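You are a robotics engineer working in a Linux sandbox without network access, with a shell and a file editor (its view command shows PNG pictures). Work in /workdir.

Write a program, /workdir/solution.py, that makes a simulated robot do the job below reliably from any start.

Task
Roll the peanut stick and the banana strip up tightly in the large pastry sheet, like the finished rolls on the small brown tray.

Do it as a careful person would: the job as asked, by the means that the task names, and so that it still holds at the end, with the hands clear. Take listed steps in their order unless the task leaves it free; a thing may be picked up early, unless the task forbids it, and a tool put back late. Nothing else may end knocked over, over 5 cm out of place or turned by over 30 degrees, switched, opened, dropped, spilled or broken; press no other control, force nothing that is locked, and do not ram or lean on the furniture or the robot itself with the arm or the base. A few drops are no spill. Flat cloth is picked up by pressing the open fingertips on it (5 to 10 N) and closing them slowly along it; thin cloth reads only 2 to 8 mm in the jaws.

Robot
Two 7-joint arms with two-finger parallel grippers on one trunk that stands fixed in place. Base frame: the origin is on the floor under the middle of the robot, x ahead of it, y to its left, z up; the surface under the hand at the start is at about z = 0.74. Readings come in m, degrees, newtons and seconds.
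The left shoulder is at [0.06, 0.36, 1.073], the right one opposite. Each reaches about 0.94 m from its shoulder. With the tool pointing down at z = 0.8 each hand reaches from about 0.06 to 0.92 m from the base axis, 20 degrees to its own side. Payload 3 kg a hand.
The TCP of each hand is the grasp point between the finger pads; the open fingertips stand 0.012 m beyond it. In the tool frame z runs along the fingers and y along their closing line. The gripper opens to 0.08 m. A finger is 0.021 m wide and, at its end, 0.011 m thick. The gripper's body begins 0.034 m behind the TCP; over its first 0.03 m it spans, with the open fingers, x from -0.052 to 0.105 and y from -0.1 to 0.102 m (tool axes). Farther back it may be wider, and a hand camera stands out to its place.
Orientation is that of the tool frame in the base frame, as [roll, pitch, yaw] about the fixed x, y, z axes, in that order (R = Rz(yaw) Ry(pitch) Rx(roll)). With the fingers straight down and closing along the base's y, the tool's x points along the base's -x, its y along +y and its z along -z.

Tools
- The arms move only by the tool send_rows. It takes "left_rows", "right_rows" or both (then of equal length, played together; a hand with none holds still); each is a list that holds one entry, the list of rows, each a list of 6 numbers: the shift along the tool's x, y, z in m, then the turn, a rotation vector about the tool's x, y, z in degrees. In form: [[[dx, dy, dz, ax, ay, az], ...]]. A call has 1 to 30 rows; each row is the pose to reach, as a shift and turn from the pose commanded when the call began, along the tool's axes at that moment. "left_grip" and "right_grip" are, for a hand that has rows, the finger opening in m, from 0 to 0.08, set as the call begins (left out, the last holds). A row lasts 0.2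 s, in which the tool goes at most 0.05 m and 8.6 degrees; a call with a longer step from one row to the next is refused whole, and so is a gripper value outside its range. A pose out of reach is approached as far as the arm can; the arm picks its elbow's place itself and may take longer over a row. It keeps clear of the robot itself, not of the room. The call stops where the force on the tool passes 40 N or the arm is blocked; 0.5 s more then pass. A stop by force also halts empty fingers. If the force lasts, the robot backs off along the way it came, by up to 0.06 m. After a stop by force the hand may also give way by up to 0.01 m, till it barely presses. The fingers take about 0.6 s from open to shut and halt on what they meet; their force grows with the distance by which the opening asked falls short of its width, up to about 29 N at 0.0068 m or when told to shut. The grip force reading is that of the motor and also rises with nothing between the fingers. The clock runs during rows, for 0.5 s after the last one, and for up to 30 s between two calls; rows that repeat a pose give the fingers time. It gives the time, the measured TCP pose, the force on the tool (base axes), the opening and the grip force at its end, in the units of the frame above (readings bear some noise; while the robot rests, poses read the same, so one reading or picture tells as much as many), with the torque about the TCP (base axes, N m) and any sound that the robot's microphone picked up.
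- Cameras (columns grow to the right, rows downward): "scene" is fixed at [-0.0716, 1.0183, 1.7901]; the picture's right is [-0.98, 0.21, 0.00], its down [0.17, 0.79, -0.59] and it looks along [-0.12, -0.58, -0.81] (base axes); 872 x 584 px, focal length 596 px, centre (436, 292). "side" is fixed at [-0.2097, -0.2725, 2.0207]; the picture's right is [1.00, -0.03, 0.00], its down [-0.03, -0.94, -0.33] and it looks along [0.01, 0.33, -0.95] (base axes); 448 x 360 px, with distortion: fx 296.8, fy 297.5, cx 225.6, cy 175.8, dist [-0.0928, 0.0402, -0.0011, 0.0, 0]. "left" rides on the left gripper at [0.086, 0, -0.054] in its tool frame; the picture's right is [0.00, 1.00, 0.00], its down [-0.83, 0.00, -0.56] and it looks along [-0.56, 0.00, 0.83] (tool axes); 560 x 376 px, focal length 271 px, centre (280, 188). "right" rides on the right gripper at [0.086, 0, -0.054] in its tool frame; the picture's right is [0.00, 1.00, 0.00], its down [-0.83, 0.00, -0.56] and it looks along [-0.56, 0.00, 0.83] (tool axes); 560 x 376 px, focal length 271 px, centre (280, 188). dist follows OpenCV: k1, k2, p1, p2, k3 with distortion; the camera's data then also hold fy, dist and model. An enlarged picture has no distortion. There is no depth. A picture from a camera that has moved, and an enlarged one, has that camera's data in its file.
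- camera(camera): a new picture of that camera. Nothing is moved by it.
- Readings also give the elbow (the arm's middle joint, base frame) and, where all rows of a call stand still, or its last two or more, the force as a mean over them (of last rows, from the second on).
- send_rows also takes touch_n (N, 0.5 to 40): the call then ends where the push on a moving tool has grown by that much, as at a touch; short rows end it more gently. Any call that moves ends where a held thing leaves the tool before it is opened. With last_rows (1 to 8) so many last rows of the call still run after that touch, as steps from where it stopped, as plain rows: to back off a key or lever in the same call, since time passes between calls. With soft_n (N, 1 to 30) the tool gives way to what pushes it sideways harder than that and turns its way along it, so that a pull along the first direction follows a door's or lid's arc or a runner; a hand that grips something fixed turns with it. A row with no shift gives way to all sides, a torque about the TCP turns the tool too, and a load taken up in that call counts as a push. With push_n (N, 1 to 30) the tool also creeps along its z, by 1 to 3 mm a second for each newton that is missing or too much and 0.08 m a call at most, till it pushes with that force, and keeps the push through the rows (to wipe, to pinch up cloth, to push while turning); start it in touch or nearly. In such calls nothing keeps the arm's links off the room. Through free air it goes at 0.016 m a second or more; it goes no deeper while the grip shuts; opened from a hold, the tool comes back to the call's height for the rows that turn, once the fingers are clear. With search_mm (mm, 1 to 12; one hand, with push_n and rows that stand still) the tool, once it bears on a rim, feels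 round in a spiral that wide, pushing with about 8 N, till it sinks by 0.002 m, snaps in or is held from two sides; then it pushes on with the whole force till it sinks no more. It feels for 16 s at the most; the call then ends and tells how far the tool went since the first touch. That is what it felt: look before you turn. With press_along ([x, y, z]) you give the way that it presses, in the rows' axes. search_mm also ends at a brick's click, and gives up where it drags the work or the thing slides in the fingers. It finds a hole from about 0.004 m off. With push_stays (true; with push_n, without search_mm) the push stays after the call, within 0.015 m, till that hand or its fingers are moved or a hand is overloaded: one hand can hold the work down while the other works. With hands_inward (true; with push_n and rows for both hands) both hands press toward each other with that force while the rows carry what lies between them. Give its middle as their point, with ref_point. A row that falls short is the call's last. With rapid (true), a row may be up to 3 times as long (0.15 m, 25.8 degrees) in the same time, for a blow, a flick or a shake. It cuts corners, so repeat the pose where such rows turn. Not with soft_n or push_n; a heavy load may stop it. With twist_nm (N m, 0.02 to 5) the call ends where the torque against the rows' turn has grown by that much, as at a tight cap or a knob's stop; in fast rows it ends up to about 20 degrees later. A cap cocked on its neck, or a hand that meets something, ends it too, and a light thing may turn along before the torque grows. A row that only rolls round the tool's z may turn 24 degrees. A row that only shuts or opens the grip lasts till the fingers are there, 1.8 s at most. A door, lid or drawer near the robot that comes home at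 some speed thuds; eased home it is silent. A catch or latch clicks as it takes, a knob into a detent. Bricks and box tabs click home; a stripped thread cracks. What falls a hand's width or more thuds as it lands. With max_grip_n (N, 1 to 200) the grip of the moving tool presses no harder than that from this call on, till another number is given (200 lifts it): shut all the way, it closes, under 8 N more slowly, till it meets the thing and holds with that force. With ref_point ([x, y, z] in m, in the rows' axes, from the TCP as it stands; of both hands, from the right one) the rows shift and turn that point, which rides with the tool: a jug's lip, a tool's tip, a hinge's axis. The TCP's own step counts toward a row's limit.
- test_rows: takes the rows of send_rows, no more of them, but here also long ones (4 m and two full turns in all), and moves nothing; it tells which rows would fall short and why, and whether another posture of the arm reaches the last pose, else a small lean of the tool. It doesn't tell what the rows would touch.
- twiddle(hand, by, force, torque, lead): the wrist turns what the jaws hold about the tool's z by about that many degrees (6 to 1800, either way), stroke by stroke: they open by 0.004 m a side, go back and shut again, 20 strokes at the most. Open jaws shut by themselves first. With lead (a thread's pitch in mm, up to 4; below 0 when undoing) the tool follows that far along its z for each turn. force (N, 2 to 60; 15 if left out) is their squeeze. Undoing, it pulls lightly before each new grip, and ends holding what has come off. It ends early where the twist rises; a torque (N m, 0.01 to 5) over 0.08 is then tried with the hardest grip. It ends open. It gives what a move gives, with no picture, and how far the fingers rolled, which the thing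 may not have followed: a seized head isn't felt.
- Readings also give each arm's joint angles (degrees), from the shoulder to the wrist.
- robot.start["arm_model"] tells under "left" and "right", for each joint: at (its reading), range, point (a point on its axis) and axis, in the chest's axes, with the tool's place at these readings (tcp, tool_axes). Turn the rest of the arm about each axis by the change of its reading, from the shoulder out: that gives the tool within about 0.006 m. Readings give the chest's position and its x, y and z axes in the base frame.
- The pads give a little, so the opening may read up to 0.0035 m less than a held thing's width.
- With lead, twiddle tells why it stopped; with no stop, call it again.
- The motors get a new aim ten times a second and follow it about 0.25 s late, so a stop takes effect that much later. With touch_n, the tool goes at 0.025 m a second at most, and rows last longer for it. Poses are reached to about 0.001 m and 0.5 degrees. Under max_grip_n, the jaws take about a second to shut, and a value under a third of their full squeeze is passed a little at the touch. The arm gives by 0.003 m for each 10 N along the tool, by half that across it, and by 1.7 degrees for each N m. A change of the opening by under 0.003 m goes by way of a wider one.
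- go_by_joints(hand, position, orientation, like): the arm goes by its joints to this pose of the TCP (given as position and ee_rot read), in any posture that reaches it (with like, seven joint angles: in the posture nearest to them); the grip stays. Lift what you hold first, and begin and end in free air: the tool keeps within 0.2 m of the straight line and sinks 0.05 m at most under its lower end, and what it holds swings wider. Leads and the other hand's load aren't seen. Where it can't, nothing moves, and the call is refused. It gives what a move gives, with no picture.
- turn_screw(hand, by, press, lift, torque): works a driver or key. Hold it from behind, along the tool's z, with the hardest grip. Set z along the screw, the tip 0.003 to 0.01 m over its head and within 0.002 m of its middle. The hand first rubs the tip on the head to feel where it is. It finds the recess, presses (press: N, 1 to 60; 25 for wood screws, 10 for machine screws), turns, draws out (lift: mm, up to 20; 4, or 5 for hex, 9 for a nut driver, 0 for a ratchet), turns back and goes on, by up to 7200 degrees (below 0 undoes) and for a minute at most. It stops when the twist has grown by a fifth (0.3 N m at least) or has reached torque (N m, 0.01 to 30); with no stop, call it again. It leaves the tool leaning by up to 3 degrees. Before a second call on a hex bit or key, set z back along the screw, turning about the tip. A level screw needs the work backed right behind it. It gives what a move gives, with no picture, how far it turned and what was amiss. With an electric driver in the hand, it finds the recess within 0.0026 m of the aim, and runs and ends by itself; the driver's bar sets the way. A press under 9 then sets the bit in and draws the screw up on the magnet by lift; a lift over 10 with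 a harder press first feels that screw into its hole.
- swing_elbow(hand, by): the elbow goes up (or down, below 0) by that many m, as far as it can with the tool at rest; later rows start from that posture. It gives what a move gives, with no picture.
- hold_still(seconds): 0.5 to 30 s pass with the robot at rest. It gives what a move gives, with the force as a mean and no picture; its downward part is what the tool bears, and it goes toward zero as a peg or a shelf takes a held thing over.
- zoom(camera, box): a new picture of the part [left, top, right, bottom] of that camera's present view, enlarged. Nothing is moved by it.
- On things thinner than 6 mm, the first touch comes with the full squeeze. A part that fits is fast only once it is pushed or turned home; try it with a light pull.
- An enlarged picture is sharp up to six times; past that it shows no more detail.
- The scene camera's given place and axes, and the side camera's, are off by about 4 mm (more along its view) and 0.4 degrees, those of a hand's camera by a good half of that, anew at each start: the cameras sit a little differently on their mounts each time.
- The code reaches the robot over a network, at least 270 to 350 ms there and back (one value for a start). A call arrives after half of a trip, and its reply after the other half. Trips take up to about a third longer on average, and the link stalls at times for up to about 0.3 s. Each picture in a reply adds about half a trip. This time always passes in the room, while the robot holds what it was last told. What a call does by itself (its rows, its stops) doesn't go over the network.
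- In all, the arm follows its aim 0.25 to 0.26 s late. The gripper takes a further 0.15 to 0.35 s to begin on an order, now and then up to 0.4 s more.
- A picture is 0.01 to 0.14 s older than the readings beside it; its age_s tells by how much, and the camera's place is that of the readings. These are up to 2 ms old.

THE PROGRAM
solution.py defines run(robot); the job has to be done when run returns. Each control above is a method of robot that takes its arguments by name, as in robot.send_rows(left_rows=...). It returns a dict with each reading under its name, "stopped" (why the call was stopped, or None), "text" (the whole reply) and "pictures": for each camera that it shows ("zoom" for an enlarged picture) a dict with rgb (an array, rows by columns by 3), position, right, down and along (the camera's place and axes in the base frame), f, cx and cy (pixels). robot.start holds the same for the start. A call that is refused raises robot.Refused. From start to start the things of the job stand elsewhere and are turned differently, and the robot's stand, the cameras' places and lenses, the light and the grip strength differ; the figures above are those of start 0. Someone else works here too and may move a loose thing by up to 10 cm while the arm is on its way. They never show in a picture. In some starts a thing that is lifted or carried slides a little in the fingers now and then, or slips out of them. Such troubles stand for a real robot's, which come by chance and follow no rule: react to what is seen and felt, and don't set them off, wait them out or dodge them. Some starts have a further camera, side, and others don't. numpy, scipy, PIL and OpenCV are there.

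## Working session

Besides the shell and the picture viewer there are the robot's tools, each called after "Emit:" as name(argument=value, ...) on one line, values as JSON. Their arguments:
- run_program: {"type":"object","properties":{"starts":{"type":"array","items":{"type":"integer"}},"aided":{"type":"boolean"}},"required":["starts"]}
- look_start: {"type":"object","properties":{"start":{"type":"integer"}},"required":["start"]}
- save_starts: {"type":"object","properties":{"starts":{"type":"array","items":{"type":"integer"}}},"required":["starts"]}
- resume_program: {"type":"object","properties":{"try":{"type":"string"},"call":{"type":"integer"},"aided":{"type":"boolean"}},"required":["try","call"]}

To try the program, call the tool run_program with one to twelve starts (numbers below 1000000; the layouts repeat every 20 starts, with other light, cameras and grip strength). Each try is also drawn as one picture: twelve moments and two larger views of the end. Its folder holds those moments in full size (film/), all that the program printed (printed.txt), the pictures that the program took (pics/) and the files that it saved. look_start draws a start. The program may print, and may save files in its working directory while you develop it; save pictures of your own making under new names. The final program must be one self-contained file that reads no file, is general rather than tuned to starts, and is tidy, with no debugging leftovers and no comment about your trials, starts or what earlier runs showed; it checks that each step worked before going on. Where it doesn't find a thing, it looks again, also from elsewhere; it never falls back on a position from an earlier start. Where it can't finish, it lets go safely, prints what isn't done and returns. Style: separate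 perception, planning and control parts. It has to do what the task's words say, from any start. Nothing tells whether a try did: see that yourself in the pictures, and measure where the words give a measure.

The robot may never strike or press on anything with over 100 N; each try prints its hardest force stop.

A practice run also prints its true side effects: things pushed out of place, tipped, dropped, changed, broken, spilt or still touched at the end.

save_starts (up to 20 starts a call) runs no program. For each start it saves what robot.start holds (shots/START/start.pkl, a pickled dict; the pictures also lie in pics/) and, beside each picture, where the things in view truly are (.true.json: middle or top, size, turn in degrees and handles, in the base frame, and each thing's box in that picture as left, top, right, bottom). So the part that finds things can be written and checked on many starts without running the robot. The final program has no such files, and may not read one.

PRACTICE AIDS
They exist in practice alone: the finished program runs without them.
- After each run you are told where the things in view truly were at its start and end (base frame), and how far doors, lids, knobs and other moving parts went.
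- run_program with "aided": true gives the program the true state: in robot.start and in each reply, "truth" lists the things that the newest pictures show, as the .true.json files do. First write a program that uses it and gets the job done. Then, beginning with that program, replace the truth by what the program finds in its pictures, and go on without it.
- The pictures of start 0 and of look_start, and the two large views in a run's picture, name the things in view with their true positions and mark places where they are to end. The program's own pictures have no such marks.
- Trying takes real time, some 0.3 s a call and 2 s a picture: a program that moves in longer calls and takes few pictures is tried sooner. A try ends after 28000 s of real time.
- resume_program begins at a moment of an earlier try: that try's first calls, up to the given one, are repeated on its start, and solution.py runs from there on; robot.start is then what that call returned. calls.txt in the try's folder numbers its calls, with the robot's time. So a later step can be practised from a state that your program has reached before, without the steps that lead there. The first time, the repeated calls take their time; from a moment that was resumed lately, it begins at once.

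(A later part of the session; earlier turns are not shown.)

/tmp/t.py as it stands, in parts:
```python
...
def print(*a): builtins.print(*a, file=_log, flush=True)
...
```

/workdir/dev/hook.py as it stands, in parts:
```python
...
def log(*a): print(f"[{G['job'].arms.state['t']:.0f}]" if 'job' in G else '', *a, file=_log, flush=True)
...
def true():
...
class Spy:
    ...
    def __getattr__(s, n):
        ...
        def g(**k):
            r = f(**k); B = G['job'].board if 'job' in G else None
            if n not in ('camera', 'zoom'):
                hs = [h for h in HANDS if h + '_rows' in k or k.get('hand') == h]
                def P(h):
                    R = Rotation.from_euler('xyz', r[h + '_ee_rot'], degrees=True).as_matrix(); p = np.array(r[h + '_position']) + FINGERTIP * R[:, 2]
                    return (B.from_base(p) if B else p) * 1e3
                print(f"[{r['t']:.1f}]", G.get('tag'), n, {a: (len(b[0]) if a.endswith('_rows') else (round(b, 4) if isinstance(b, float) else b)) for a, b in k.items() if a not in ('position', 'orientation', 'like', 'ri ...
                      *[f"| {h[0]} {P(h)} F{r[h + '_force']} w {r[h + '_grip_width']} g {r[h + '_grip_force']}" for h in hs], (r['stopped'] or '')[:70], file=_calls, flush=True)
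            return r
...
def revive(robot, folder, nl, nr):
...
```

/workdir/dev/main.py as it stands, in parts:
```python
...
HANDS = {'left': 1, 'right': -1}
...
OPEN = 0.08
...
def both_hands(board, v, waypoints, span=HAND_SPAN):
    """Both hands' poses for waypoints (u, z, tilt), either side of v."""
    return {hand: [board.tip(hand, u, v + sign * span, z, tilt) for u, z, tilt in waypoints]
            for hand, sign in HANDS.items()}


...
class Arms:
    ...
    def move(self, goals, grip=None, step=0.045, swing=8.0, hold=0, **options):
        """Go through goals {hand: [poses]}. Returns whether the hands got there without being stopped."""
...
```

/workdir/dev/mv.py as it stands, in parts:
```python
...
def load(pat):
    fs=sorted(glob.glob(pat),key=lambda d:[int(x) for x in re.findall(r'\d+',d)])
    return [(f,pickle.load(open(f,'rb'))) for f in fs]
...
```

View /workdir/dev/m.png

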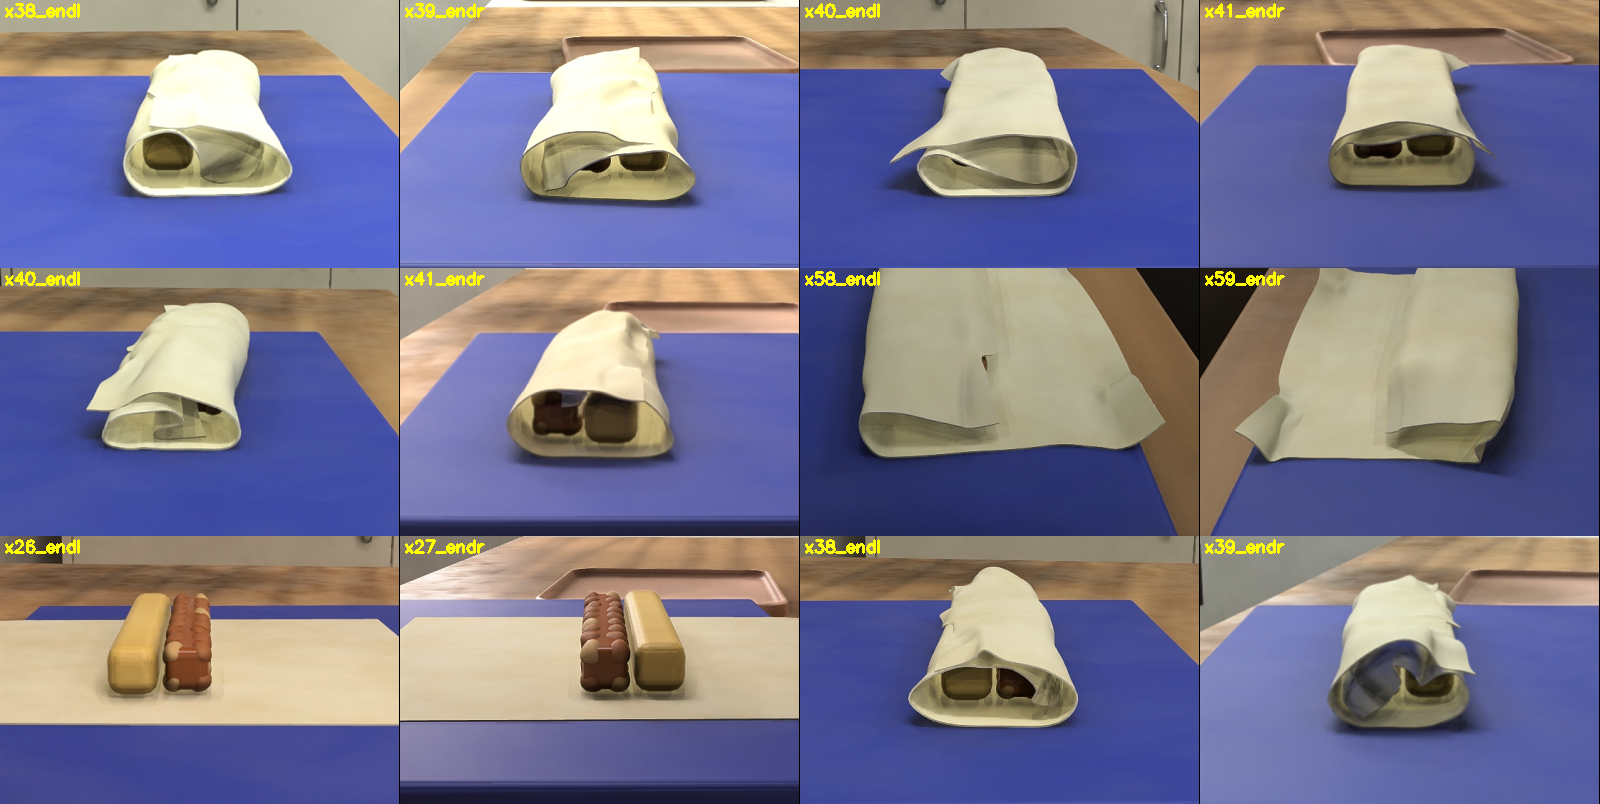

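```bash
cd /workdir && sed -n '/firmbundle/,$p' runs/036_start652/calls.log | cut -c1-250 | head -75; echo; grep firmbundle runs/036_start658/calls.log | cut -c1-250
```

```text
[181.7] firmbundle send_rows {'max_grip_n': 200, 'left_rows': 1, 'left_grip': 0.08} | l [ 39.9 105.1 110.5] F[0.4, -1.1, -0.6] w 0.0799 g 0.0 | r [  40.  -104.7  110.6] F[-0.4, -0.3, 0.2] w 0.0801 g 0.1 
[184.7] firmbundle send_rows {'max_grip_n': 200, 'left_rows': 4, 'left_grip': 0.044} | l [40.  -3.2 48.9] F[0.2, 0.5, 0.2] w 0.0439 g 0.1 | r [  38.5 -259.5  109.3] F[-1.0, 1.2, -0.6] w 0.044 g 0.0 
[185.9] firmbundle send_rows {'left_rows': 2} | l [38.2 -5.3 32.3] F[-0.1, 0.1, 0.5] w 0.0439 g 0.1 
[188.4] firmbundle send_rows {'touch_n': 6, 'left_rows': 8} | l [38.5 -5.1  4.4] F[-0.2, -0.1, 0.0] w 0.0439 g 0.2 
[190.2] firmbundle send_rows {'max_grip_n': 8, 'left_rows': 1, 'left_grip': 0.0} | l [38.6 -4.9  4.6] F[0.3, 0.4, 0.9] w 0.0336 g 6.4 
[192.1] firmbundle send_rows {'max_grip_n': 12, 'left_rows': 3, 'left_grip': 0.072} | l [38.6 -4.9  4.6] F[-0.3, -0.1, -1.7] w 0.0718 g 0.0 
[193.8] firmbundle send_rows {'left_rows': 4} | l [38.7 -5.3 49.6] F[0.1, -0.8, 0.5] w 0.0718 g 0.1 
[196.3] slideoutN send_rows {'max_grip_n': 200, 'left_rows': 5, 'left_grip': 0.08} | l [-60.8 104.1 110.4] F[0.3, 0.4, -0.7] w 0.0798 g 0.0 | r [ -58.8 -106.4  110.7] F[0.5, -0.1, -0.4] w 0.0799 g 0.0 
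[200.4] slideoutN send_rows {'max_grip_n': 200, 'left_rows': 3, 'left_grip': 0.0785} | l [22.6 57.6 40.6] F[0.3, 0.0, -0.1] w 0.0798 g 0.0 | r [ 20.7 -64.7  42.9] F[0.6, 0.4, -1.1] w 0.0799 g 0.1 
[202.8] slideoutN send_rows {'left_rows': 4} | l [21.4 54.4  5.4] F[-0.8, -0.3, -0.1] w 0.0798 g 0.1 | r [ 22.  -64.8   4.8] F[0.3, 0.8, -0.3] w 0.0799 g 0.0 
[207.7] slideoutN send_rows {'left_rows': 20} | l [-15.2  56.1   4.4] F[0.9, 0.2, -0.1] w 0.0782 g 0.0 | r [-15.6 -63.1   4.1] F[-0.1, -0.6, -0.7] w 0.0784 g 0.1 
[209.1] slideoutN send_rows {'left_rows': 3} | l [-16.8  55.4  33.6] F[0.5, -0.3, -0.2] w 0.0782 g 0.0 | r [-15.6 -64.   35.6] F[-0.2, 0.6, 0.0] w 0.0784 g 0.0 
[210.5] slideoutN send_rows {'max_grip_n': 200, 'left_rows': 3, 'left_grip': 0.08} | l [-59.3 105.3 109.4] F[0.7, 0.2, 0.2] w 0.0782 g 0.1 | r [ -60.8 -105.1  109.1] F[0.6, 0.2, 0.5] w 0.0784 g 0.0 
[214.3] slideoutN send_rows {'max_grip_n': 200, 'left_rows': 3, 'left_grip': 0.0765} | l [-10.9  56.3  41.4] F[0.1, 0.1, 0.2] w 0.0782 g 0.0 | r [-14.4 -64.4  42.5] F[-0.2, 0.4, -0.1] w 0.0784 g 0.0 
[216.7] slideoutN send_rows {'left_rows': 4} | l [-10.1  54.3   4.6] F[-0.3, 0.6, 0.2] w 0.0782 g 0.0 | r [ -9.8 -64.8   4.1] F[-0.3, -0.6, 0.4] w 0.0784 g 0.1 
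[222.7] slideoutN send_rows {'left_rows': 22} | l [-50.6  54.2   5.4] F[-0.4, 0.0, 0.1] w 0.0762 g 0.0 | r [-51.6 -65.3   3.8] F[-0.5, 0.3, 0.0] w 0.0757 g 0.0 
[224.1] slideoutN send_rows {'left_rows': 3} | l [-50.4  53.2  35.3] F[0.7, -0.7, 0.8] w 0.0762 g 0.1 | r [-51.8 -65.6  34.1] F[-0.4, 0.6, -1.0] w 0.0757 g 0.1 
[225.7] slideoutN send_rows {'max_grip_n': 200, 'left_rows': 3, 'left_grip': 0.08} | l [-59.7 105.7 111.3] F[-0.3, 0.7, 0.0] w 0.0798 g 0.0 | r [ -58.7 -103.1  108.9] F[1.0, 1.3, -0.8] w 0.0797 g 0.1 
[228.7] slideoutN send_rows {'max_grip_n': 200, 'left_rows': 2, 'left_grip': 0.059} | l [-38.   56.5  40.5] F[-0.8, -0.6, -0.3] w 0.0592 g 0.1 | r [-40.2 -66.1  43.3] F[0.2, -0.4, -0.8] w 0.0585 g 0.1 
[230.3] slideoutN send_rows {'left_rows': 4} | l [-38.5  55.    4.2] F[0.4, -0.6, -0.3] w 0.0592 g 0.1 | r [-40.6 -64.6   4.6] F[-0.4, 0.2, -0.1] w 0.0585 g 0.1 
[232.2] slideoutN send_rows {'left_rows': 13} | l [-40.3  54.6   2.3] F[-0.5, -0.4, 0.3] w 0.0592 g 0.0 | r [-45.4 -64.2   1.8] F[0.3, -0.3, 2.0] w 0.0585 g 0.4 stopped in row 6 (right hand): the force on the tool passed its limit 
[233.8] slideoutN send_rows {'left_rows': 3} | l [-40.3  54.5  31.5] F[0.2, -0.2, 0.0] w 0.0592 g 0.0 | r [-43.6 -64.9  31.9] F[0.3, 0.3, 0.4] w 0.0585 g 0.1 
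[235.3] slideoutN send_rows {'max_grip_n': 200, 'left_rows': 3, 'left_grip': 0.08} | l [-58.4 105.3 111.9] F[0.5, 0.1, -1.0] w 0.08 g 0.0 | r [ -63.4 -105.1  110.5] F[0.3, -0.1, 0.0] w 0.0798 g 0.2 
[238.4] slideoutN send_rows {'max_grip_n': 200, 'left_rows': 2, 'left_grip': 0.0575} | l [-39.3  56.3  39.6] F[0.0, -0.7, -0.4] w 0.0581 g 0.0 | r [-38.9 -63.   41.9] F[-0.4, 0.9, 1.0] w 0.0577 g 0.1 
[240.1] slideoutN send_rows {'left_rows': 4} | l [-37.2  56.9   4.3] F[-0.3, 0.6, 0.3] w 0.0581 g 0.1 | r [-40.1 -63.3   4.3] F[0.7, 0.7, 0.0] w 0.0577 g 0.0 
[242.5] slideoutN send_rows {'left_rows': 13} | l [-42.1  54.9   2.2] F[-0.4, 0.2, 1.2] w 0.0584 g 0.0 | r [-50.3 -64.    1.6] F[0.6, -1.1, 1.8] w 0.0577 g 0.2 stopped in row 8 (right hand): the force on the tool passed its limit 
[244.4] slideoutN send_rows {'left_rows': 3} | l [-41.9  54.6  32.1] F[1.5, 0.2, -0.5] w 0.0569 g 0.0 | r [-49.4 -64.8  30.9] F[-0.3, 0.0, -0.7] w 0.0565 g 0.1 
[246.0] slideoutN send_rows {'max_grip_n': 200, 'left_rows': 3, 'left_grip': 0.08} | l [-61.6 105.1 110.7] F[0.2, 0.6, -1.2] w 0.0797 g 0.0 | r [ -59.1 -103.3  109.9] F[0.4, 0.4, 0.0] w 0.0797 g 0.1 
[249.7] slideoutN send_rows {'max_grip_n': 200, 'left_rows': 2, 'left_grip': 0.053} | l [-38.3  56.7  41.9] F[-0.2, -1.0, 0.0] w 0.0528 g 0.1 | r [-44.3 -61.   41.4] F[0.3, -0.4, 0.5] w 0.0529 g 0.0 
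[251.4] slideoutN send_rows {'left_rows': 4} | l [-37.   57.1   3.9] F[-0.3, -0.3, 0.5] w 0.0528 g 0.0 | r [-46.4 -65.4   6.8] F[0.3, 0.6, -0.7] w 0.0529 g 0.1 
[254.2] slideoutN send_rows {'left_rows': 13} | l [-42.4  54.9   2.1] F[-0.6, 0.8, 0.6] w 0.0528 g 0.2 | r [-56.3 -64.8   1.9] F[1.1, 0.2, 0.7] w 0.0529 g 0.1 stopped in row 10 (right hand): the force on the tool passed its limit
[255.7] slideoutN send_rows {'left_rows': 3} | l [-41.2  55.3  31.9] F[1.1, 1.1, 0.6] w 0.0528 g 0.1 | r [-54.5 -65.4  31.3] F[0.0, 0.5, 0.0] w 0.0517 g 0.1 
[257.6] slideoutN send_rows {'max_grip_n': 200, 'left_rows': 3, 'left_grip': 0.08} | l [-60.8 105.1 110.5] F[-0.1, 0.3, -0.5] w 0.0798 g 0.0 | r [ -60.  -103.1  108.5] F[0.7, -0.3, 0.6] w 0.0798 g 0.1 
[261.2] slideoutN send_rows {'max_grip_n': 200, 'left_rows': 2, 'left_grip': 0.05} | l [-39.1  56.5  41.4] F[-1.0, 0.3, -0.2] w 0.0499 g 0.1 | r [-49.9 -63.3  40.6] F[-0.8, 0.6, 0.4] w 0.0498 g 0.0 
[262.8] slideoutN send_rows {'left_rows': 4} | l [-38.4  59.    4.9] F[-0.2, 0.6, 0.0] w 0.0499 g 0.2 | r [-48.4 -61.7   6.7] F[0.5, 0.4, -0.8] w 0.0498 g 0.0 
[266.1] slideoutN send_rows {'left_rows': 12} | l [-45.5  58.2   4.4] F[-0.2, -0.5, 0.0] w 0.0499 g 0.0 | r [-65.2 -62.4   4.5] F[-0.7, 0.1, 0.7] w 0.0498 g 0.1 
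[267.5] slideoutN send_rows {'left_rows': 3} | l [-45.   57.9  33.5] F[-0.6, 0.5, 0.2] w 0.0499 g 0.1 | r [-65.1 -61.6  33.7] F[0.9, -0.1, 0.3] w 0.0498 g 0.0 
[269.3] slideoutN send_rows {'max_grip_n': 200, 'left_rows': 3, 'left_grip': 0.08} | l [-60.7 104.3 110.2] F[0.0, -0.2, 0.2] w 0.0798 g 0.0 | r [ -60.4 -104.9  110. ] F[0.6, -0.8, -0.2] w 0.0799 g 0.0 
[273.0] slideoutN send_rows {'max_grip_n': 200, 'left_rows': 2, 'left_grip': 0.0533} | l [-43.   58.7  41. ] F[0.3, 0.1, 0.0] w 0.053 g 0.1 | r [-56.6 -63.   41.6] F[-0.7, 0.2, 0.4] w 0.0531 g 0.0 
[274.7] slideoutN send_rows {'left_rows': 4} | l [-44.4  59.2   5.4] F[0.4, -1.0, -1.0] w 0.053 g 0.1 | r [-58.5 -61.1   5.8] F[-0.2, -0.3, -0.1] w 0.0531 g 0.0 
[277.1] slideoutN send_rows {'left_rows': 8} | l [-50.1  59.5   4.6] F[-0.5, -0.8, -0.3] w 0.053 g 0.1 | r [-63.1 -58.7   4.3] F[-0.4, -0.3, 0.2] w 0.0531 g 0.2 
[278.6] slideoutN send_rows {'left_rows': 3} | l [-49.9  59.9  35.2] F[0.2, -0.5, 0.1] w 0.053 g 0.0 | r [-63.  -60.5  34.5] F[1.1, 0.3, -0.8] w 0.0531 g 0.1 
[281.1] slideoutN send_rows {'max_grip_n': 200, 'left_rows': 2, 'left_grip': 0.08} | l [-62.2 106.2 109.2] F[0.3, -0.7, 0.0] w 0.0801 g 0.0 | r [ -60.7 -104.7  109.5] F[-0.6, -0.1, 0.7] w 0.0799 g 0.0 
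[285.0] windN send_rows {'max_grip_n': 200, 'left_rows': 3, 'left_grip': 0.0336} | l [-103.9   65.6   46. ] F[-0.9, 0.0, 0.6] w 0.0336 g 0.0 | r [-103.5  -67.5   45.8] F[0.2, 0.1, -0.2] w 0.0335 g 0.1 
[286.2] windN send_rows {'left_rows': 1} | l [-103.3   67.5   35.9] F[0.8, 0.3, -0.7] w 0.0336 g 0.1 | r [-104.1  -69.3   35.3] F[-0.7, -0.1, 0.3] w 0.0335 g 0.0 
[287.9] windN send_rows {'left_rows': 4} | l [-104.6   66.7   -3.9] F[0.0, 0.8, 0.9] w 0.0336 g 0.1 | r [-102.3  -68.8   -3.3] F[0.0, -0.3, 0.4] w 0.0335 g 0.0 
[290.6] windN send_rows {'left_rows': 9} | l [-97.3  66.    9.5] F[-0.7, -0.3, -0.4] w 0.0336 g 0.1 | r [-97.  -70.2   9.3] F[0.0, 0.2, -0.1] w 0.0335 g 0.0 
[292.9] windN send_rows {'max_grip_n': 200, 'left_rows': 1, 'left_grip': 0.0252} | l [-95.5  67.6   6.6] F[-0.9, 0.3, 1.0] w 0.0244 g 0.0 | r [-96.4 -68.2   7.3] F[-0.3, -0.1, -0.4] w 0.0254 g 0.1 
[294.4] windN send_rows {'max_grip_n': 200, 'left_rows': 1, 'left_grip': 0.0168} | l [-96.9  68.1   5.4] F[-0.2, 0.0, -0.3] w 0.0167 g 0.2 | r [-96.8 -69.2   6.4] F[0.3, 0.0, 0.4] w 0.0165 g 0.0 
[296.0] windN send_rows {'max_grip_n': 200, 'left_rows': 1, 'left_grip': 0.0084} | l [-100.8   66.5    3.5] F[-0.1, 0.1, -0.9] w 0.0076 g 0.0 | r [-100.3  -69.2    4.4] F[0.0, -0.4, -0.1] w 0.009 g 0.0 
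[297.6] windN send_rows {'max_grip_n': 200, 'left_rows': 4, 'left_grip': 0.0} | l [-103.5   66.     3.8] F[0.2, -0.1, 0.4] w 0.0017 g 33.3 | r [-104.1  -68.9    2.7] F[0.0, 0.7, 0.3] w 0.0013 g 33.0 
[300.0] windN send_rows {'left_rows': 8} | l [-78.1  67.9  35. ] F[-0.2, -0.1, -0.3] w 0.0014 g 32.6 | r [-77.4 -69.2  34. ] F[0.4, -0.9, 0.5] w 0.0013 g 33.6 
[302.1] windN send_rows {'left_rows': 7} | l [-53.1  66.3  41.8] F[-0.3, -0.3, -1.1] w 0.0014 g 32.9 | r [-48.1 -68.7  40.4] F[-0.5, 0.1, 0.2] w 0.0013 g 33.4 
[305.7] windN send_rows {'left_rows': 13} | l [-102.7   66.8    3.8] F[-0.8, -0.1, -0.2] w 0.0014 g 33.1 | r [-103.8  -69.     3.6] F[0.4, 0.1, 1.0] w 0.0013 g 33.7 
[307.5] windN send_rows {'max_grip_n': 12, 'left_rows': 3, 'left_grip': 0.04} | l [-102.5   66.8    3.8] F[0.0, -0.2, 0.7] w 0.0396 g 0.0 | r [-103.6  -68.8    3.5] F[0.0, 1.3, -0.2] w 0.0392 g 0.1 
[309.6] windN send_rows {'left_rows': 6} | l [-103.6   66.8   44.2] F[-0.9, 0.0, 0.2] w 0.0396 g 0.0 | r [-103.3  -69.    42.9] F[-0.4, -0.3, -1.3] w 0.0392 g 0.1 
[311.3] slideoutN send_rows {'max_grip_n': 200, 'left_rows': 3, 'left_grip': 0.08} | l [-62.9 102.6 107.2] F[-0.8, -0.4, 0.2] w 0.0797 g 0.1 | r [ -59.  -104.5  111.1] F[0.3, 0.0, -0.1] w 0.0794 g 0.0 
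[315.2] slideoutN send_rows {'max_grip_n': 200, 'left_rows': 2, 'left_grip': 0.0563} | l [-45.8  59.1  40.7] F[-0.7, -1.6, 0.4] w 0.0565 g 0.0 | r [-52.7 -62.1  38.9] F[-0.6, -0.5, 1.2] w 0.0565 g 0.1 
[316.6] slideoutN send_rows {'left_rows': 3} | l [-43.5  60.    5.9] F[-0.5, -0.6, -0.1] w 0.0565 g 0.1 | r [-53.3 -59.8   5.4] F[0.4, 0.0, 0.3] w 0.0565 g 0.0 
[319.5] slideoutN send_rows {'left_rows': 10} | l [-57.3  59.9   4.8] F[-0.2, -0.9, 0.4] w 0.0565 g 0.1 | r [-63.2 -60.1   5.3] F[0.3, -0.1, -0.6] w 0.0565 g 0.0 
[320.9] slideoutN send_rows {'left_rows': 3} | l [-57.4  59.2  34.6] F[0.5, 0.3, 0.0] w 0.0565 g 0.1 | r [-63.  -60.1  35.6] F[-0.4, -0.1, 0.1] w 0.0565 g 0.1 
[323.3] slideoutN send_rows {'max_grip_n': 200, 'left_rows': 2, 'left_grip': 0.08} | l [-61.  105.8 110.5] F[0.1, 1.0, -0.2] w 0.0796 g 0.0 | r [ -59.7 -106.3  108.5] F[-0.2, -0.3, -0.9] w 0.0796 g 0.1 
[327.0] windN send_rows {'max_grip_n': 200, 'left_rows': 3, 'left_grip': 0.0336} | l [-102.4   68.    44.8] F[-0.2, -0.4, -0.4] w 0.0332 g 0.0 | r [-105.5  -67.4   46. ] F[0.8, 0.3, 0.0] w 0.0337 g 0.1 
[328.0] windN send_rows {'left_rows': 1} | l [-105.6   66.5   35.4] F[-0.3, -0.1, 1.1] w 0.0332 g 0.0 | r [-105.   -69.7   36.1] F[0.1, 0.2, 0.2] w 0.0337 g 0.1 
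[329.7] windN send_rows {'left_rows': 4} | l [-102.3   67.4   -3.3] F[-0.2, -0.3, 0.3] w 0.0332 g 0.0 | r [-103.   -68.4   -2.5] F[-0.3, 0.4, 0.0] w 0.0337 g 0.0 
[332.2] windN send_rows {'left_rows': 8} | l [-97.   66.    8.1] F[0.8, 0.1, -0.3] w 0.0332 g 0.1 | r [-96.5 -68.6   8.1] F[0.8, -0.7, -0.6] w 0.0337 g 0.1 
[333.8] windN send_rows {'max_grip_n': 200, 'left_rows': 1, 'left_grip': 0.0252} | l [-95.6  66.5   8. ] F[0.2, 0.8, -0.5] w 0.0255 g 0.0 | r [-96.4 -68.5   8. ] F[-0.7, -0.3, -0.1] w 0.0246 g 0.1 
[335.3] windN send_rows {'max_grip_n': 200, 'left_rows': 1, 'left_grip': 0.0168} | l [-96.9  67.2   6.3] F[0.3, 0.6, -0.3] w 0.0164 g 0.0 | r [-96.8 -69.8   6.3] F[0.1, -0.3, 0.0] w 0.0167 g 0.1 
[336.9] windN send_rows {'max_grip_n': 200, 'left_rows': 1, 'left_grip': 0.0084} | l [-99.5  67.7   4.6] F[0.4, 0.7, 0.6] w 0.009 g 0.0 | r [-99.9 -69.    4.2] F[-0.6, 0.5, 0.4] w 0.0075 g 0.1 
[338.6] windN send_rows {'max_grip_n': 200, 'left_rows': 4, 'left_grip': 0.0} | l [-103.6   66.8    2.5] F[0.3, -0.4, -0.1] w 0.0014 g 33.0 | r [-104.4  -68.9    3.4] F[0.4, -0.9, 0.2] w 0.0014 g 32.8 
[340.8] windN send_rows {'left_rows': 7} | l [-80.3  66.8  32.3] F[1.0, -1.3, -0.3] w 0.0014 g 33.1 | r [-79.4 -68.6  32.2] F[0.0, 0.0, 0.0] w 0.0014 g 32.7 
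[342.9] windN send_rows {'left_rows': 7} | l [-55.4  67.2  40.8] F[0.8, 0.0, -0.1] w 0.0014 g 32.7 | r [-51.3 -69.3  36.5] F[-0.8, -0.2, -0.1] w 0.0014 g 32.7 
[346.1] windN send_rows {'left_rows': 12} | l [-103.5   67.8    2.3] F[0.2, 0.7, 1.2] w 0.0014 g 33.0 | r [-105.1  -68.5    2.9] F[-0.1, -0.1, 0.6] w 0.0014 g 33.4 
[348.0] windN send_rows {'max_grip_n': 12, 'left_rows': 3, 'left_grip': 0.04} | l [-103.5   67.8    2.3] F[0.4, 1.4, -0.4] w 0.0393 g 0.0 | r [-105.1  -68.5    2.9] F[-0.1, 0.6, 0.9] w 0.0393 g 0.0 
[350.0] windN send_rows {'left_rows': 6} | l [-103.9   66.1   41.6] F[-0.6, 0.1, 0.4] w 0.0393 g 0.0 | r [-104.9  -68.1   43.2] F[0.1, 0.1, -0.7] w 0.0393 g 0.0 

[185.8] firmbundle send_rows {'max_grip_n': 200, 'left_rows': 1, 'left_grip': 0.08} | l [ 39.1 105.4 109.5] F[-0.6, 0.5, 1.0] w 0.0801 g 0.1 | r [  39.9 -105.2  109.4] F[-0.5, -0.3, -0.8] w 0.0799 g 0.0 
[188.9] firmbundle send_rows {'max_grip_n': 200, 'left_rows': 4, 'left_grip': 0.044} | l [ 36.1 260.8 110. ] F[0.4, 0.6, -0.1] w 0.0442 g 0.0 | r [36.5  1.2 50.2] F[0.4, 0.1, -0.7] w 0.0441 g 0.0 
[190.1] firmbundle send_rows {'right_rows': 2} | r [36.7 -0.5 32.3] F[-0.2, -0.3, 0.4] w 0.0441 g 0.0 
[192.6] firmbundle send_rows {'touch_n': 6, 'right_rows': 8} | r [36.6  0.8  3.7] F[-0.1, -1.0, -0.1] w 0.0441 g 0.1 
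[194.8] firmbundle send_rows {'max_grip_n': 8, 'right_rows': 1, 'right_grip': 0.0} | r [36.4  1.1  5. ] F[1.0, 0.1, 2.6] w 0.0333 g 9.1 stopped in row 1 (right hand): the force on the tool passed its limit 
[196.7] firmbundle send_rows {'max_grip_n': 12, 'right_rows': 3, 'right_grip': 0.072} | r [36.3  1.2  4.9] F[-0.2, 0.7, -0.8] w 0.0722 g 0.2 
[198.4] firmbundle send_rows {'right_rows': 4} | r [35.8  0.8 49.1] F[-0.7, -0.1, 0.0] w 0.0722 g 0.1 
```

```bash
cd /workdir && grep firmroll runs/036_start640/calls.log | cut -c1-220; echo; grep firmroll runs/036_start650/calls.log | cut -c1-220
```

```text
[260.1] firmroll send_rows {'max_grip_n': 200, 'left_rows': 1, 'left_grip': 0.08} | l [-30.3 105.5 109.7] F[-0.2, -0.6, -0.6] w 0.0801 g 0.0 | r [ -29.9 -104.3  110.9] F[0.0, 0.0, -0.3] w 0.0798 g 0.1 
[263.9] firmroll send_rows {'max_grip_n': 200, 'left_rows': 4, 'left_grip': 0.047} | l [-29.2 -10.7  48.2] F[-0.2, -0.1, -0.3] w 0.0471 g 0.2 | r [ -28.2 -260.   107.3] F[-0.2, -0.2, -0.1] w 0.0472 g 0.1 
[265.9] firmroll send_rows {'left_rows': 2} | l [-28.4 -11.9  33.4] F[0.4, -0.6, 0.0] w 0.0471 g 0.0 
[268.4] firmroll send_rows {'touch_n': 6, 'left_rows': 8} | l [-27.4 -10.1   4.2] F[0.1, 0.7, 0.6] w 0.0471 g 0.0 
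[270.5] firmroll send_rows {'max_grip_n': 8, 'left_rows': 1, 'left_grip': 0.0} | l [-26.4 -10.3   5.5] F[3.0, 0.1, 3.6] w 0.0339 g 8.0 
[273.4] firmroll send_rows {'max_grip_n': 12, 'left_rows': 3, 'left_grip': 0.072} | l [-26.3 -10.4   6.6] F[0.2, 0.5, -0.5] w 0.0718 g 0.0 
[275.1] firmroll send_rows {'left_rows': 4} | l [-27.6 -10.5  49.9] F[0.3, 0.3, -0.6] w 0.0718 g 0.1 
[277.3] firmroll send_rows {'max_grip_n': 200, 'left_rows': 1, 'left_grip': 0.047} | l [-27.5 -50.8  51. ] F[0.5, -0.7, 0.6] w 0.0465 g 0.0 | r [ -28.4 -259.4  112.2] F[0.0, -0.7, 0.1] w 0.0472 g 0.0 
[278.6] firmroll send_rows {'left_rows': 2} | l [-28.1 -50.4  31.1] F[0.3, -0.7, 0.4] w 0.0465 g 0.0 
[280.5] firmroll send_rows {'touch_n': 6, 'left_rows': 7} | l [-28.8 -51.4  18. ] F[-0.5, 0.9, 1.8] w 0.0463 g 0.0 stopped in row 5 (left hand): the force on the tool changed by as much
[282.2] firmroll send_rows {'left_rows': 4} | l [-28.9 -50.4  61.9] F[-0.4, -0.3, -0.7] w 0.0464 g 0.1 
[283.4] firmroll send_rows {'max_grip_n': 200, 'left_rows': 2, 'left_grip': 0.047} | l [-27.6  29.4  49.6] F[-0.9, -0.6, -0.3] w 0.0464 g 0.0 | r [ -27.2 -259.6  110.3] F[-0.5, 0.3, 0.0] w 0.0472 g 0.2 
[284.7] firmroll send_rows {'left_rows': 2} | l [-27.9  30.   32.4] F[-0.6, -0.5, -0.4] w 0.0464 g 0.1 
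[286.8] firmroll send_rows {'touch_n': 6, 'left_rows': 8} | l [-27.7  28.6  18.1] F[-0.6, 1.5, 1.8] w 0.0464 g 0.1 stopped in row 6 (left hand): the force on the tool changed by as much
[288.4] firmroll send_rows {'left_rows': 4} | l [-27.8  28.3  63.3] F[-0.4, -0.1, 0.7] w 0.0464 g 0.0 

[280.5] firmroll send_rows {'max_grip_n': 200, 'left_rows': 1, 'left_grip': 0.08} | l [-30.4 104.9 109.3] F[-0.4, -0.8, -0.4] w 0.0802 g 0.0 | r [ -30.4 -104.5  109.6] F[-0.5, 0.3, 0.9] w 0.0797 g 0.1 
[284.4] firmroll send_rows {'max_grip_n': 200, 'left_rows': 4, 'left_grip': 0.047} | l [-35.8 255.9 110.5] F[-0.6, 0.7, -0.8] w 0.0471 g 0.0 | r [-38.8 -14.3  50.3] F[-0.2, 0.9, -0.1] w 0.0468 g 0.1 
[285.7] firmroll send_rows {'right_rows': 2} | r [-38.9 -11.1  31.7] F[0.5, 0.7, 0.8] w 0.0468 g 0.0 
[288.8] firmroll send_rows {'touch_n': 6, 'right_rows': 7} | r [-41.6 -12.2   3. ] F[-0.4, -0.8, -0.3] w 0.0468 g 0.1 
[291.1] firmroll send_rows {'max_grip_n': 8, 'right_rows': 1, 'right_grip': 0.0} | r [-41.7 -11.8   4.7] F[0.7, -0.6, 4.2] w 0.0336 g 8.2 
[293.0] firmroll send_rows {'max_grip_n': 12, 'right_rows': 3, 'right_grip': 0.072} | r [-41.5 -11.6   2.5] F[0.1, 0.0, -0.1] w 0.0717 g 0.1 
[294.7] firmroll send_rows {'right_rows': 4} | r [-42.8 -11.4  46.9] F[0.2, -0.6, 0.6] w 0.0717 g 0.1 
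[297.1] firmroll send_rows {'max_grip_n': 200, 'left_rows': 1, 'left_grip': 0.047} | l [-39.2 261.7 110.1] F[0.4, -0.8, -0.1] w 0.0471 g 0.0 | r [-40.7 -51.1  52.3] F[-0.2, -0.4, -0.4] w 0.0467 g 0.0 
[298.7] firmroll send_rows {'right_rows': 3} | r [-36.7 -52.7  30.5] F[-0.3, 0.6, -0.2] w 0.0467 g 0.1 
[301.0] firmroll send_rows {'touch_n': 6, 'right_rows': 7} | r [-38.3 -52.1   4.7] F[-0.4, 1.0, -0.6] w 0.0467 g 0.1 
[303.1] firmroll send_rows {'max_grip_n': 8, 'right_rows': 1, 'right_grip': 0.0} | r [-38.4 -52.1   4.9] F[-1.1, -0.1, 0.8] w 0.0341 g 5.7 
[304.9] firmroll send_rows {'max_grip_n': 12, 'right_rows': 3, 'right_grip': 0.072} | r [-38.4 -52.1   4.9] F[0.2, -0.3, 0.0] w 0.0721 g 0.0 
[306.6] firmroll send_rows {'right_rows': 4} | r [-38.7 -53.   49.6] F[-0.4, 0.1, -0.5] w 0.0721 g 0.1 
[307.9] firmroll send_rows {'max_grip_n': 200, 'left_rows': 2, 'left_grip': 0.047} | l [-41.6 260.6 110.7] F[0.8, -0.3, 0.0] w 0.0471 g 0.0 | r [-36.6  27.2  49.9] F[1.0, 0.6, 0.3] w 0.0474 g 0.0 
[309.2] firmroll send_rows {'right_rows': 2} | r [-39.5  29.4  31.9] F[-0.2, 0.7, -0.6] w 0.0474 g 0.1 
[311.6] firmroll send_rows {'touch_n': 6, 'right_rows': 7} | r [-42.4  27.7   5.2] F[0.2, 0.5, 0.2] w 0.0474 g 0.0 
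[314.1] firmroll send_rows {'max_grip_n': 8, 'right_rows': 1, 'right_grip': 0.0} | r [-42.   27.6   5.8] F[0.3, -0.3, 0.3] w 0.033 g 6.2 
[316.0] firmroll send_rows {'max_grip_n': 12, 'right_rows': 3, 'right_grip': 0.072} | r [-42.4  27.5   5. ] F[0.2, 0.4, -0.2] w 0.0717 g 0.1 
[317.8] firmroll send_rows {'right_rows': 4} | r [-41.1  28.   49. ] F[0.0, 0.5, -1.0] w 0.0717 g 0.0 
```

View /workdir/runs/036_start652/film.png

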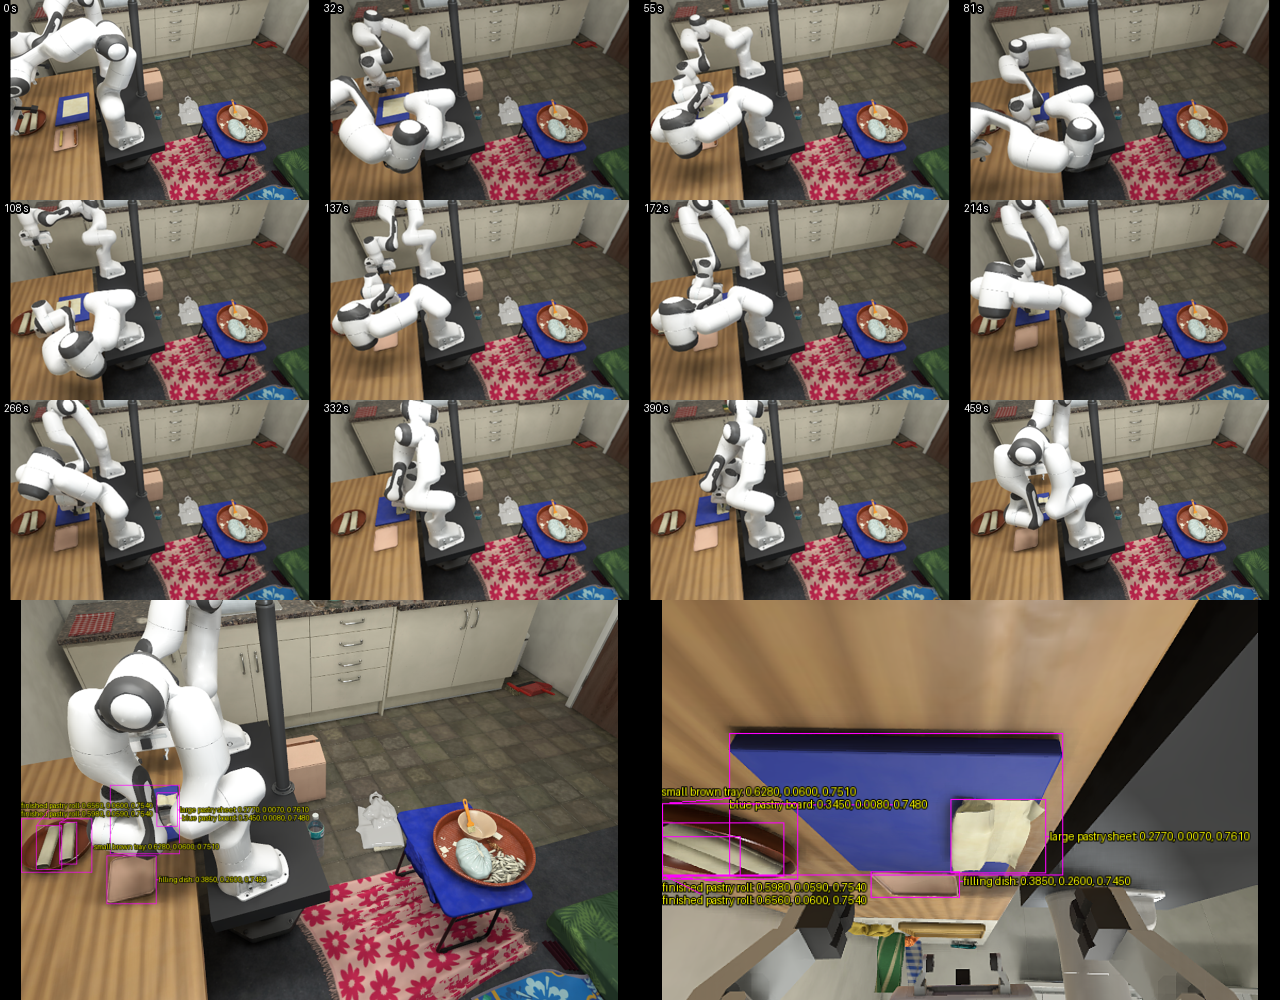

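```bash
cd /workdir && grep -n -E " 19[0-9]\.| 18[0-9]\." runs/036_start652/calls.txt | head -20; head -3 runs/036_start652/calls.txt; ls runs/036_start652/*.pkl | sed -n 22,34p; python3 - <<'E'
import pickle,glob,json
for k in range(20):
    f=glob.glob(f'shots/{k}/pics/*scene*.true.json')
    if f:
        t=json.load(open(f[0])); t=t if isinstance(t,list) else t.get('things',t)
        print(k,[(x['name'][:6],x.get('centre'),x.get('yaw')) for x in t if 'board' in x['name'] or 'tray' in x['name']])
m=pickle.load(open('shots/0/start.pkl','rb'))['arm_model']
print(m['left']['range']); print(m['right']['range'])
E
```

```text
93:93 180.2 s camera
94:94 181.7 s send_rows
95:95 182.1 s camera
96:96 182.6 s camera
97:97 184.7 s send_rows
98:98 185.9 s send_rows
99:99 188.4 s send_rows
100:100 190.2 s send_rows
101:101 192.1 s send_rows
102:102 193.8 s send_rows
103:103 196.3 s send_rows
104:104 196.7 s camera
105:105 197.2 s camera
1 3.2 s send_rows
2 3.5 s camera
3 4.8 s send_rows
runs/036_start652/v22_wind1_left.pkl
runs/036_start652/v23_wind1_right.pkl
runs/036_start652/v24_firmbundle_left.pkl
runs/036_start652/v25_firmbundle_right.pkl
runs/036_start652/v26_slideoutN_left.pkl
runs/036_start652/v27_slideoutN_right.pkl
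runs/036_start652/v28_slideoutN_left.pkl
runs/036_start652/v29_slideoutN_right.pkl
runs/036_start652/v30_slideoutN_left.pkl
runs/036_start652/v31_slideoutN_right.pkl
runs/036_start652/v32_slideoutN_left.pkl
runs/036_start652/v33_slideoutN_right.pkl
runs/036_start652/v34_slideoutN_left.pkl
0 [('blue p', [0.444, 0.011, 0.748], -93.0), ('small ', [0.734, 0.096, 0.751], -76.0)]
1 [('blue p', [0.47, -0.147, 0.748], -96.0), ('small ', [0.746, -0.064, 0.751], -94.0)]
2 [('blue p', [0.467, -0.097, 0.748], -83.0), ('small ', [0.746, -0.02, 0.751], -103.0)]
3 [('blue p', [0.475, -0.047, 0.748], -89.0), ('small ', [0.785, 0.018, 0.751], -80.0)]
4 [('blue p', [0.441, 0.01, 0.748], -86.0)]
5 [('small ', [0.745, 0.008, 0.751], -71.0), ('blue p', [0.461, 0.012, 0.748], -86.0)]
6 [('blue p', [0.512, -0.154, 0.748], -98.0), ('small ', [0.781, 0.025, 0.751], -84.0)]
7 [('blue p', [0.509, -0.038, 0.748], -87.0), ('small ', [0.777, 0.018, 0.751], -83.0)]
8 [('blue p', [0.49, -0.032, 0.748], -90.0)]
9 [('small ', [0.641, 0.086, 0.751], -83.0), ('blue p', [0.362, -0.003, 0.748], -91.0)]
10 [('small ', [0.797, -0.049, 0.751], -92.0), ('blue p', [0.526, -0.041, 0.748], -86.0)]
11 [('blue p', [0.363, 0.007, 0.748], -90.0), ('small ', [0.63, 0.009, 0.751], -102.0)]
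12 [('small ', [0.628, 0.06, 0.751], -89.0), ('blue p', [0.345, 0.007, 0.748], -92.0)]
13 [('small ', [0.685, 0.081, 0.751], -118.0), ('blue p', [0.39, 0.053, 0.748], -84.0)]
14 [('blue p', [0.5, -0.045, 0.748], -93.0), ('small ', [0.8, 0.036, 0.751], -83.0)]
15 [('blue p', [0.483, -0.054, 0.748], -88.0), ('small ', [0.797, 0.011, 0.751], -78.0)]
16 [('blue p', [0.496, -0.098, 0.748], -98.0), ('small ', [0.786, -0.024, 0.751], -98.0)]
17 [('blue p', [0.447, -0.106, 0.748], -89.0), ('small ', [0.735, 0.004, 0.751], -88.0)]
18 [('blue p', [0.511, -0.104, 0.748], -80.0)]
19 [('blue p', [0.473, -0.039, 0.748], -90.0), ('small ', [0.788, -0.026, 0.751], -62.0)]
[[-164.0, 164.0], [-99.0, 99.0], [-164.0, 164.0], [6.0, 174.0], [-164.0, 164.0], [-33.0, 179.0], [-209.0, 119.0]]
[[-164.0, 164.0], [-99.0, 99.0], [-164.0, 164.0], [6.0, 174.0], [-164.0, 164.0], [-33.0, 179.0], [-209.0, 119.0]]
```

```bash
cd /workdir && python3 - <<'E'
s=open('dev/hook.py').read()
s=s.replace("""g {r[h + '_grip_force']}" for h in hs]""","""g {r[h + '_grip_force']} E{np.round(np.array(r[h + '_elbow'])*100).astype(int)} q{np.round(r[h + '_joint angles']).astype(int)}" for h in hs]""")
open('dev/hook.py','w').write(s)
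E
cat > dev/exp.py <<'E'

def run(robot):
    job=revive(robot,'036_start652',24,25); A=job.arms
    try:
        log('start',[ (A.state[h+'_elbow'],A.state[h+'_joint angles']) for h in HANDS])
        B=job.board
        A.move(both_hands(B,0,[(-0.06,0.11,0)],span=0.105),OPEN)
        for k in range(3):
            A.move(both_hands(B,0,[(-0.04,0.06,0)],span=0.06))
            A.move(both_hands(B,0,[(-0.06,0.06,0)],span=0.06),step=0.002)
        for k in range(2):
            A.move(both_hands(B,0,[(-0.104,0.06,-20)]))
            A.move(both_hands(B,0,[(-0.104,0.05,-20)]),step=0.001)
            A.move(both_hands(B,0,[(-0.05,0.07,0),(0.0,0.06,25)]),step=0.007,swing=4)
        for h in HANDS:
            r=A.state=A.robot.swing_elbow(hand=h,by=-0.1); log(r['text'])
        for k in range(2):
            A.move(both_hands(B,0,[(-0.104,0.06,-20)]))
            A.move(both_hands(B,0,[(-0.104,0.05,-20)]),step=0.001)
            A.move(both_hands(B,0,[(-0.05,0.07,0),(0.0,0.06,25)]),step=0.007,swing=4)
    except Exception: log(traceback.format_exc()); print('CRASH')
E
cat dev/main.py dev/hook.py dev/exp.py > solution.py
```

```text
(no output)
```

Emit:
resume_program(try="runs/036_start652", call=102, aided=true)

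```text
start 652: the program ran to its end; ended at 252 s after 21 calls; force stops 0; side effects: none; picture: runs/037_start652/film.png
truly, at the start (base frame, m): large pastry sheet middle [0.329, 0.0, 0.756]; peanut stick middle [0.328, 0.275, 0.752], turned -88.0 degrees; banana strip middle [0.413, 0.26, 0.752], turned -90.0 degrees; finished pastry roll middle [0.598, 0.059, 0.754], turned -86.0 degrees; blue pastry board middle [0.345, 0.007, 0.748], turned -92.0 degrees; small brown tray middle [0.628, 0.06, 0.751], turned -89.0 degrees; finished pastry roll middle [0.656, 0.06, 0.754], turned -93.0 degrees; filling dish middle [0.385, 0.26, 0.745], turned -90.0 degrees
truly, at the end (base frame, m): large pastry sheet middle [0.361, 0.002, 0.761]; peanut stick middle [0.375, 0.0, 0.765], turned -92.0 degrees; banana strip middle [0.391, 0.003, 0.765], turned -92.0 degrees; blue pastry board middle [0.345, 0.007, 0.748], turned -92.0 degrees; filling dish middle [0.385, 0.26, 0.745], turned -90.0 degrees; finished pastry roll middle [0.598, 0.059, 0.754], turned -86.0 degrees; small brown tray middle [0.628, 0.06, 0.751], turned -89.0 degrees; finished pastry roll middle [0.656, 0.06, 0.754], turned -93.0 degrees
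```

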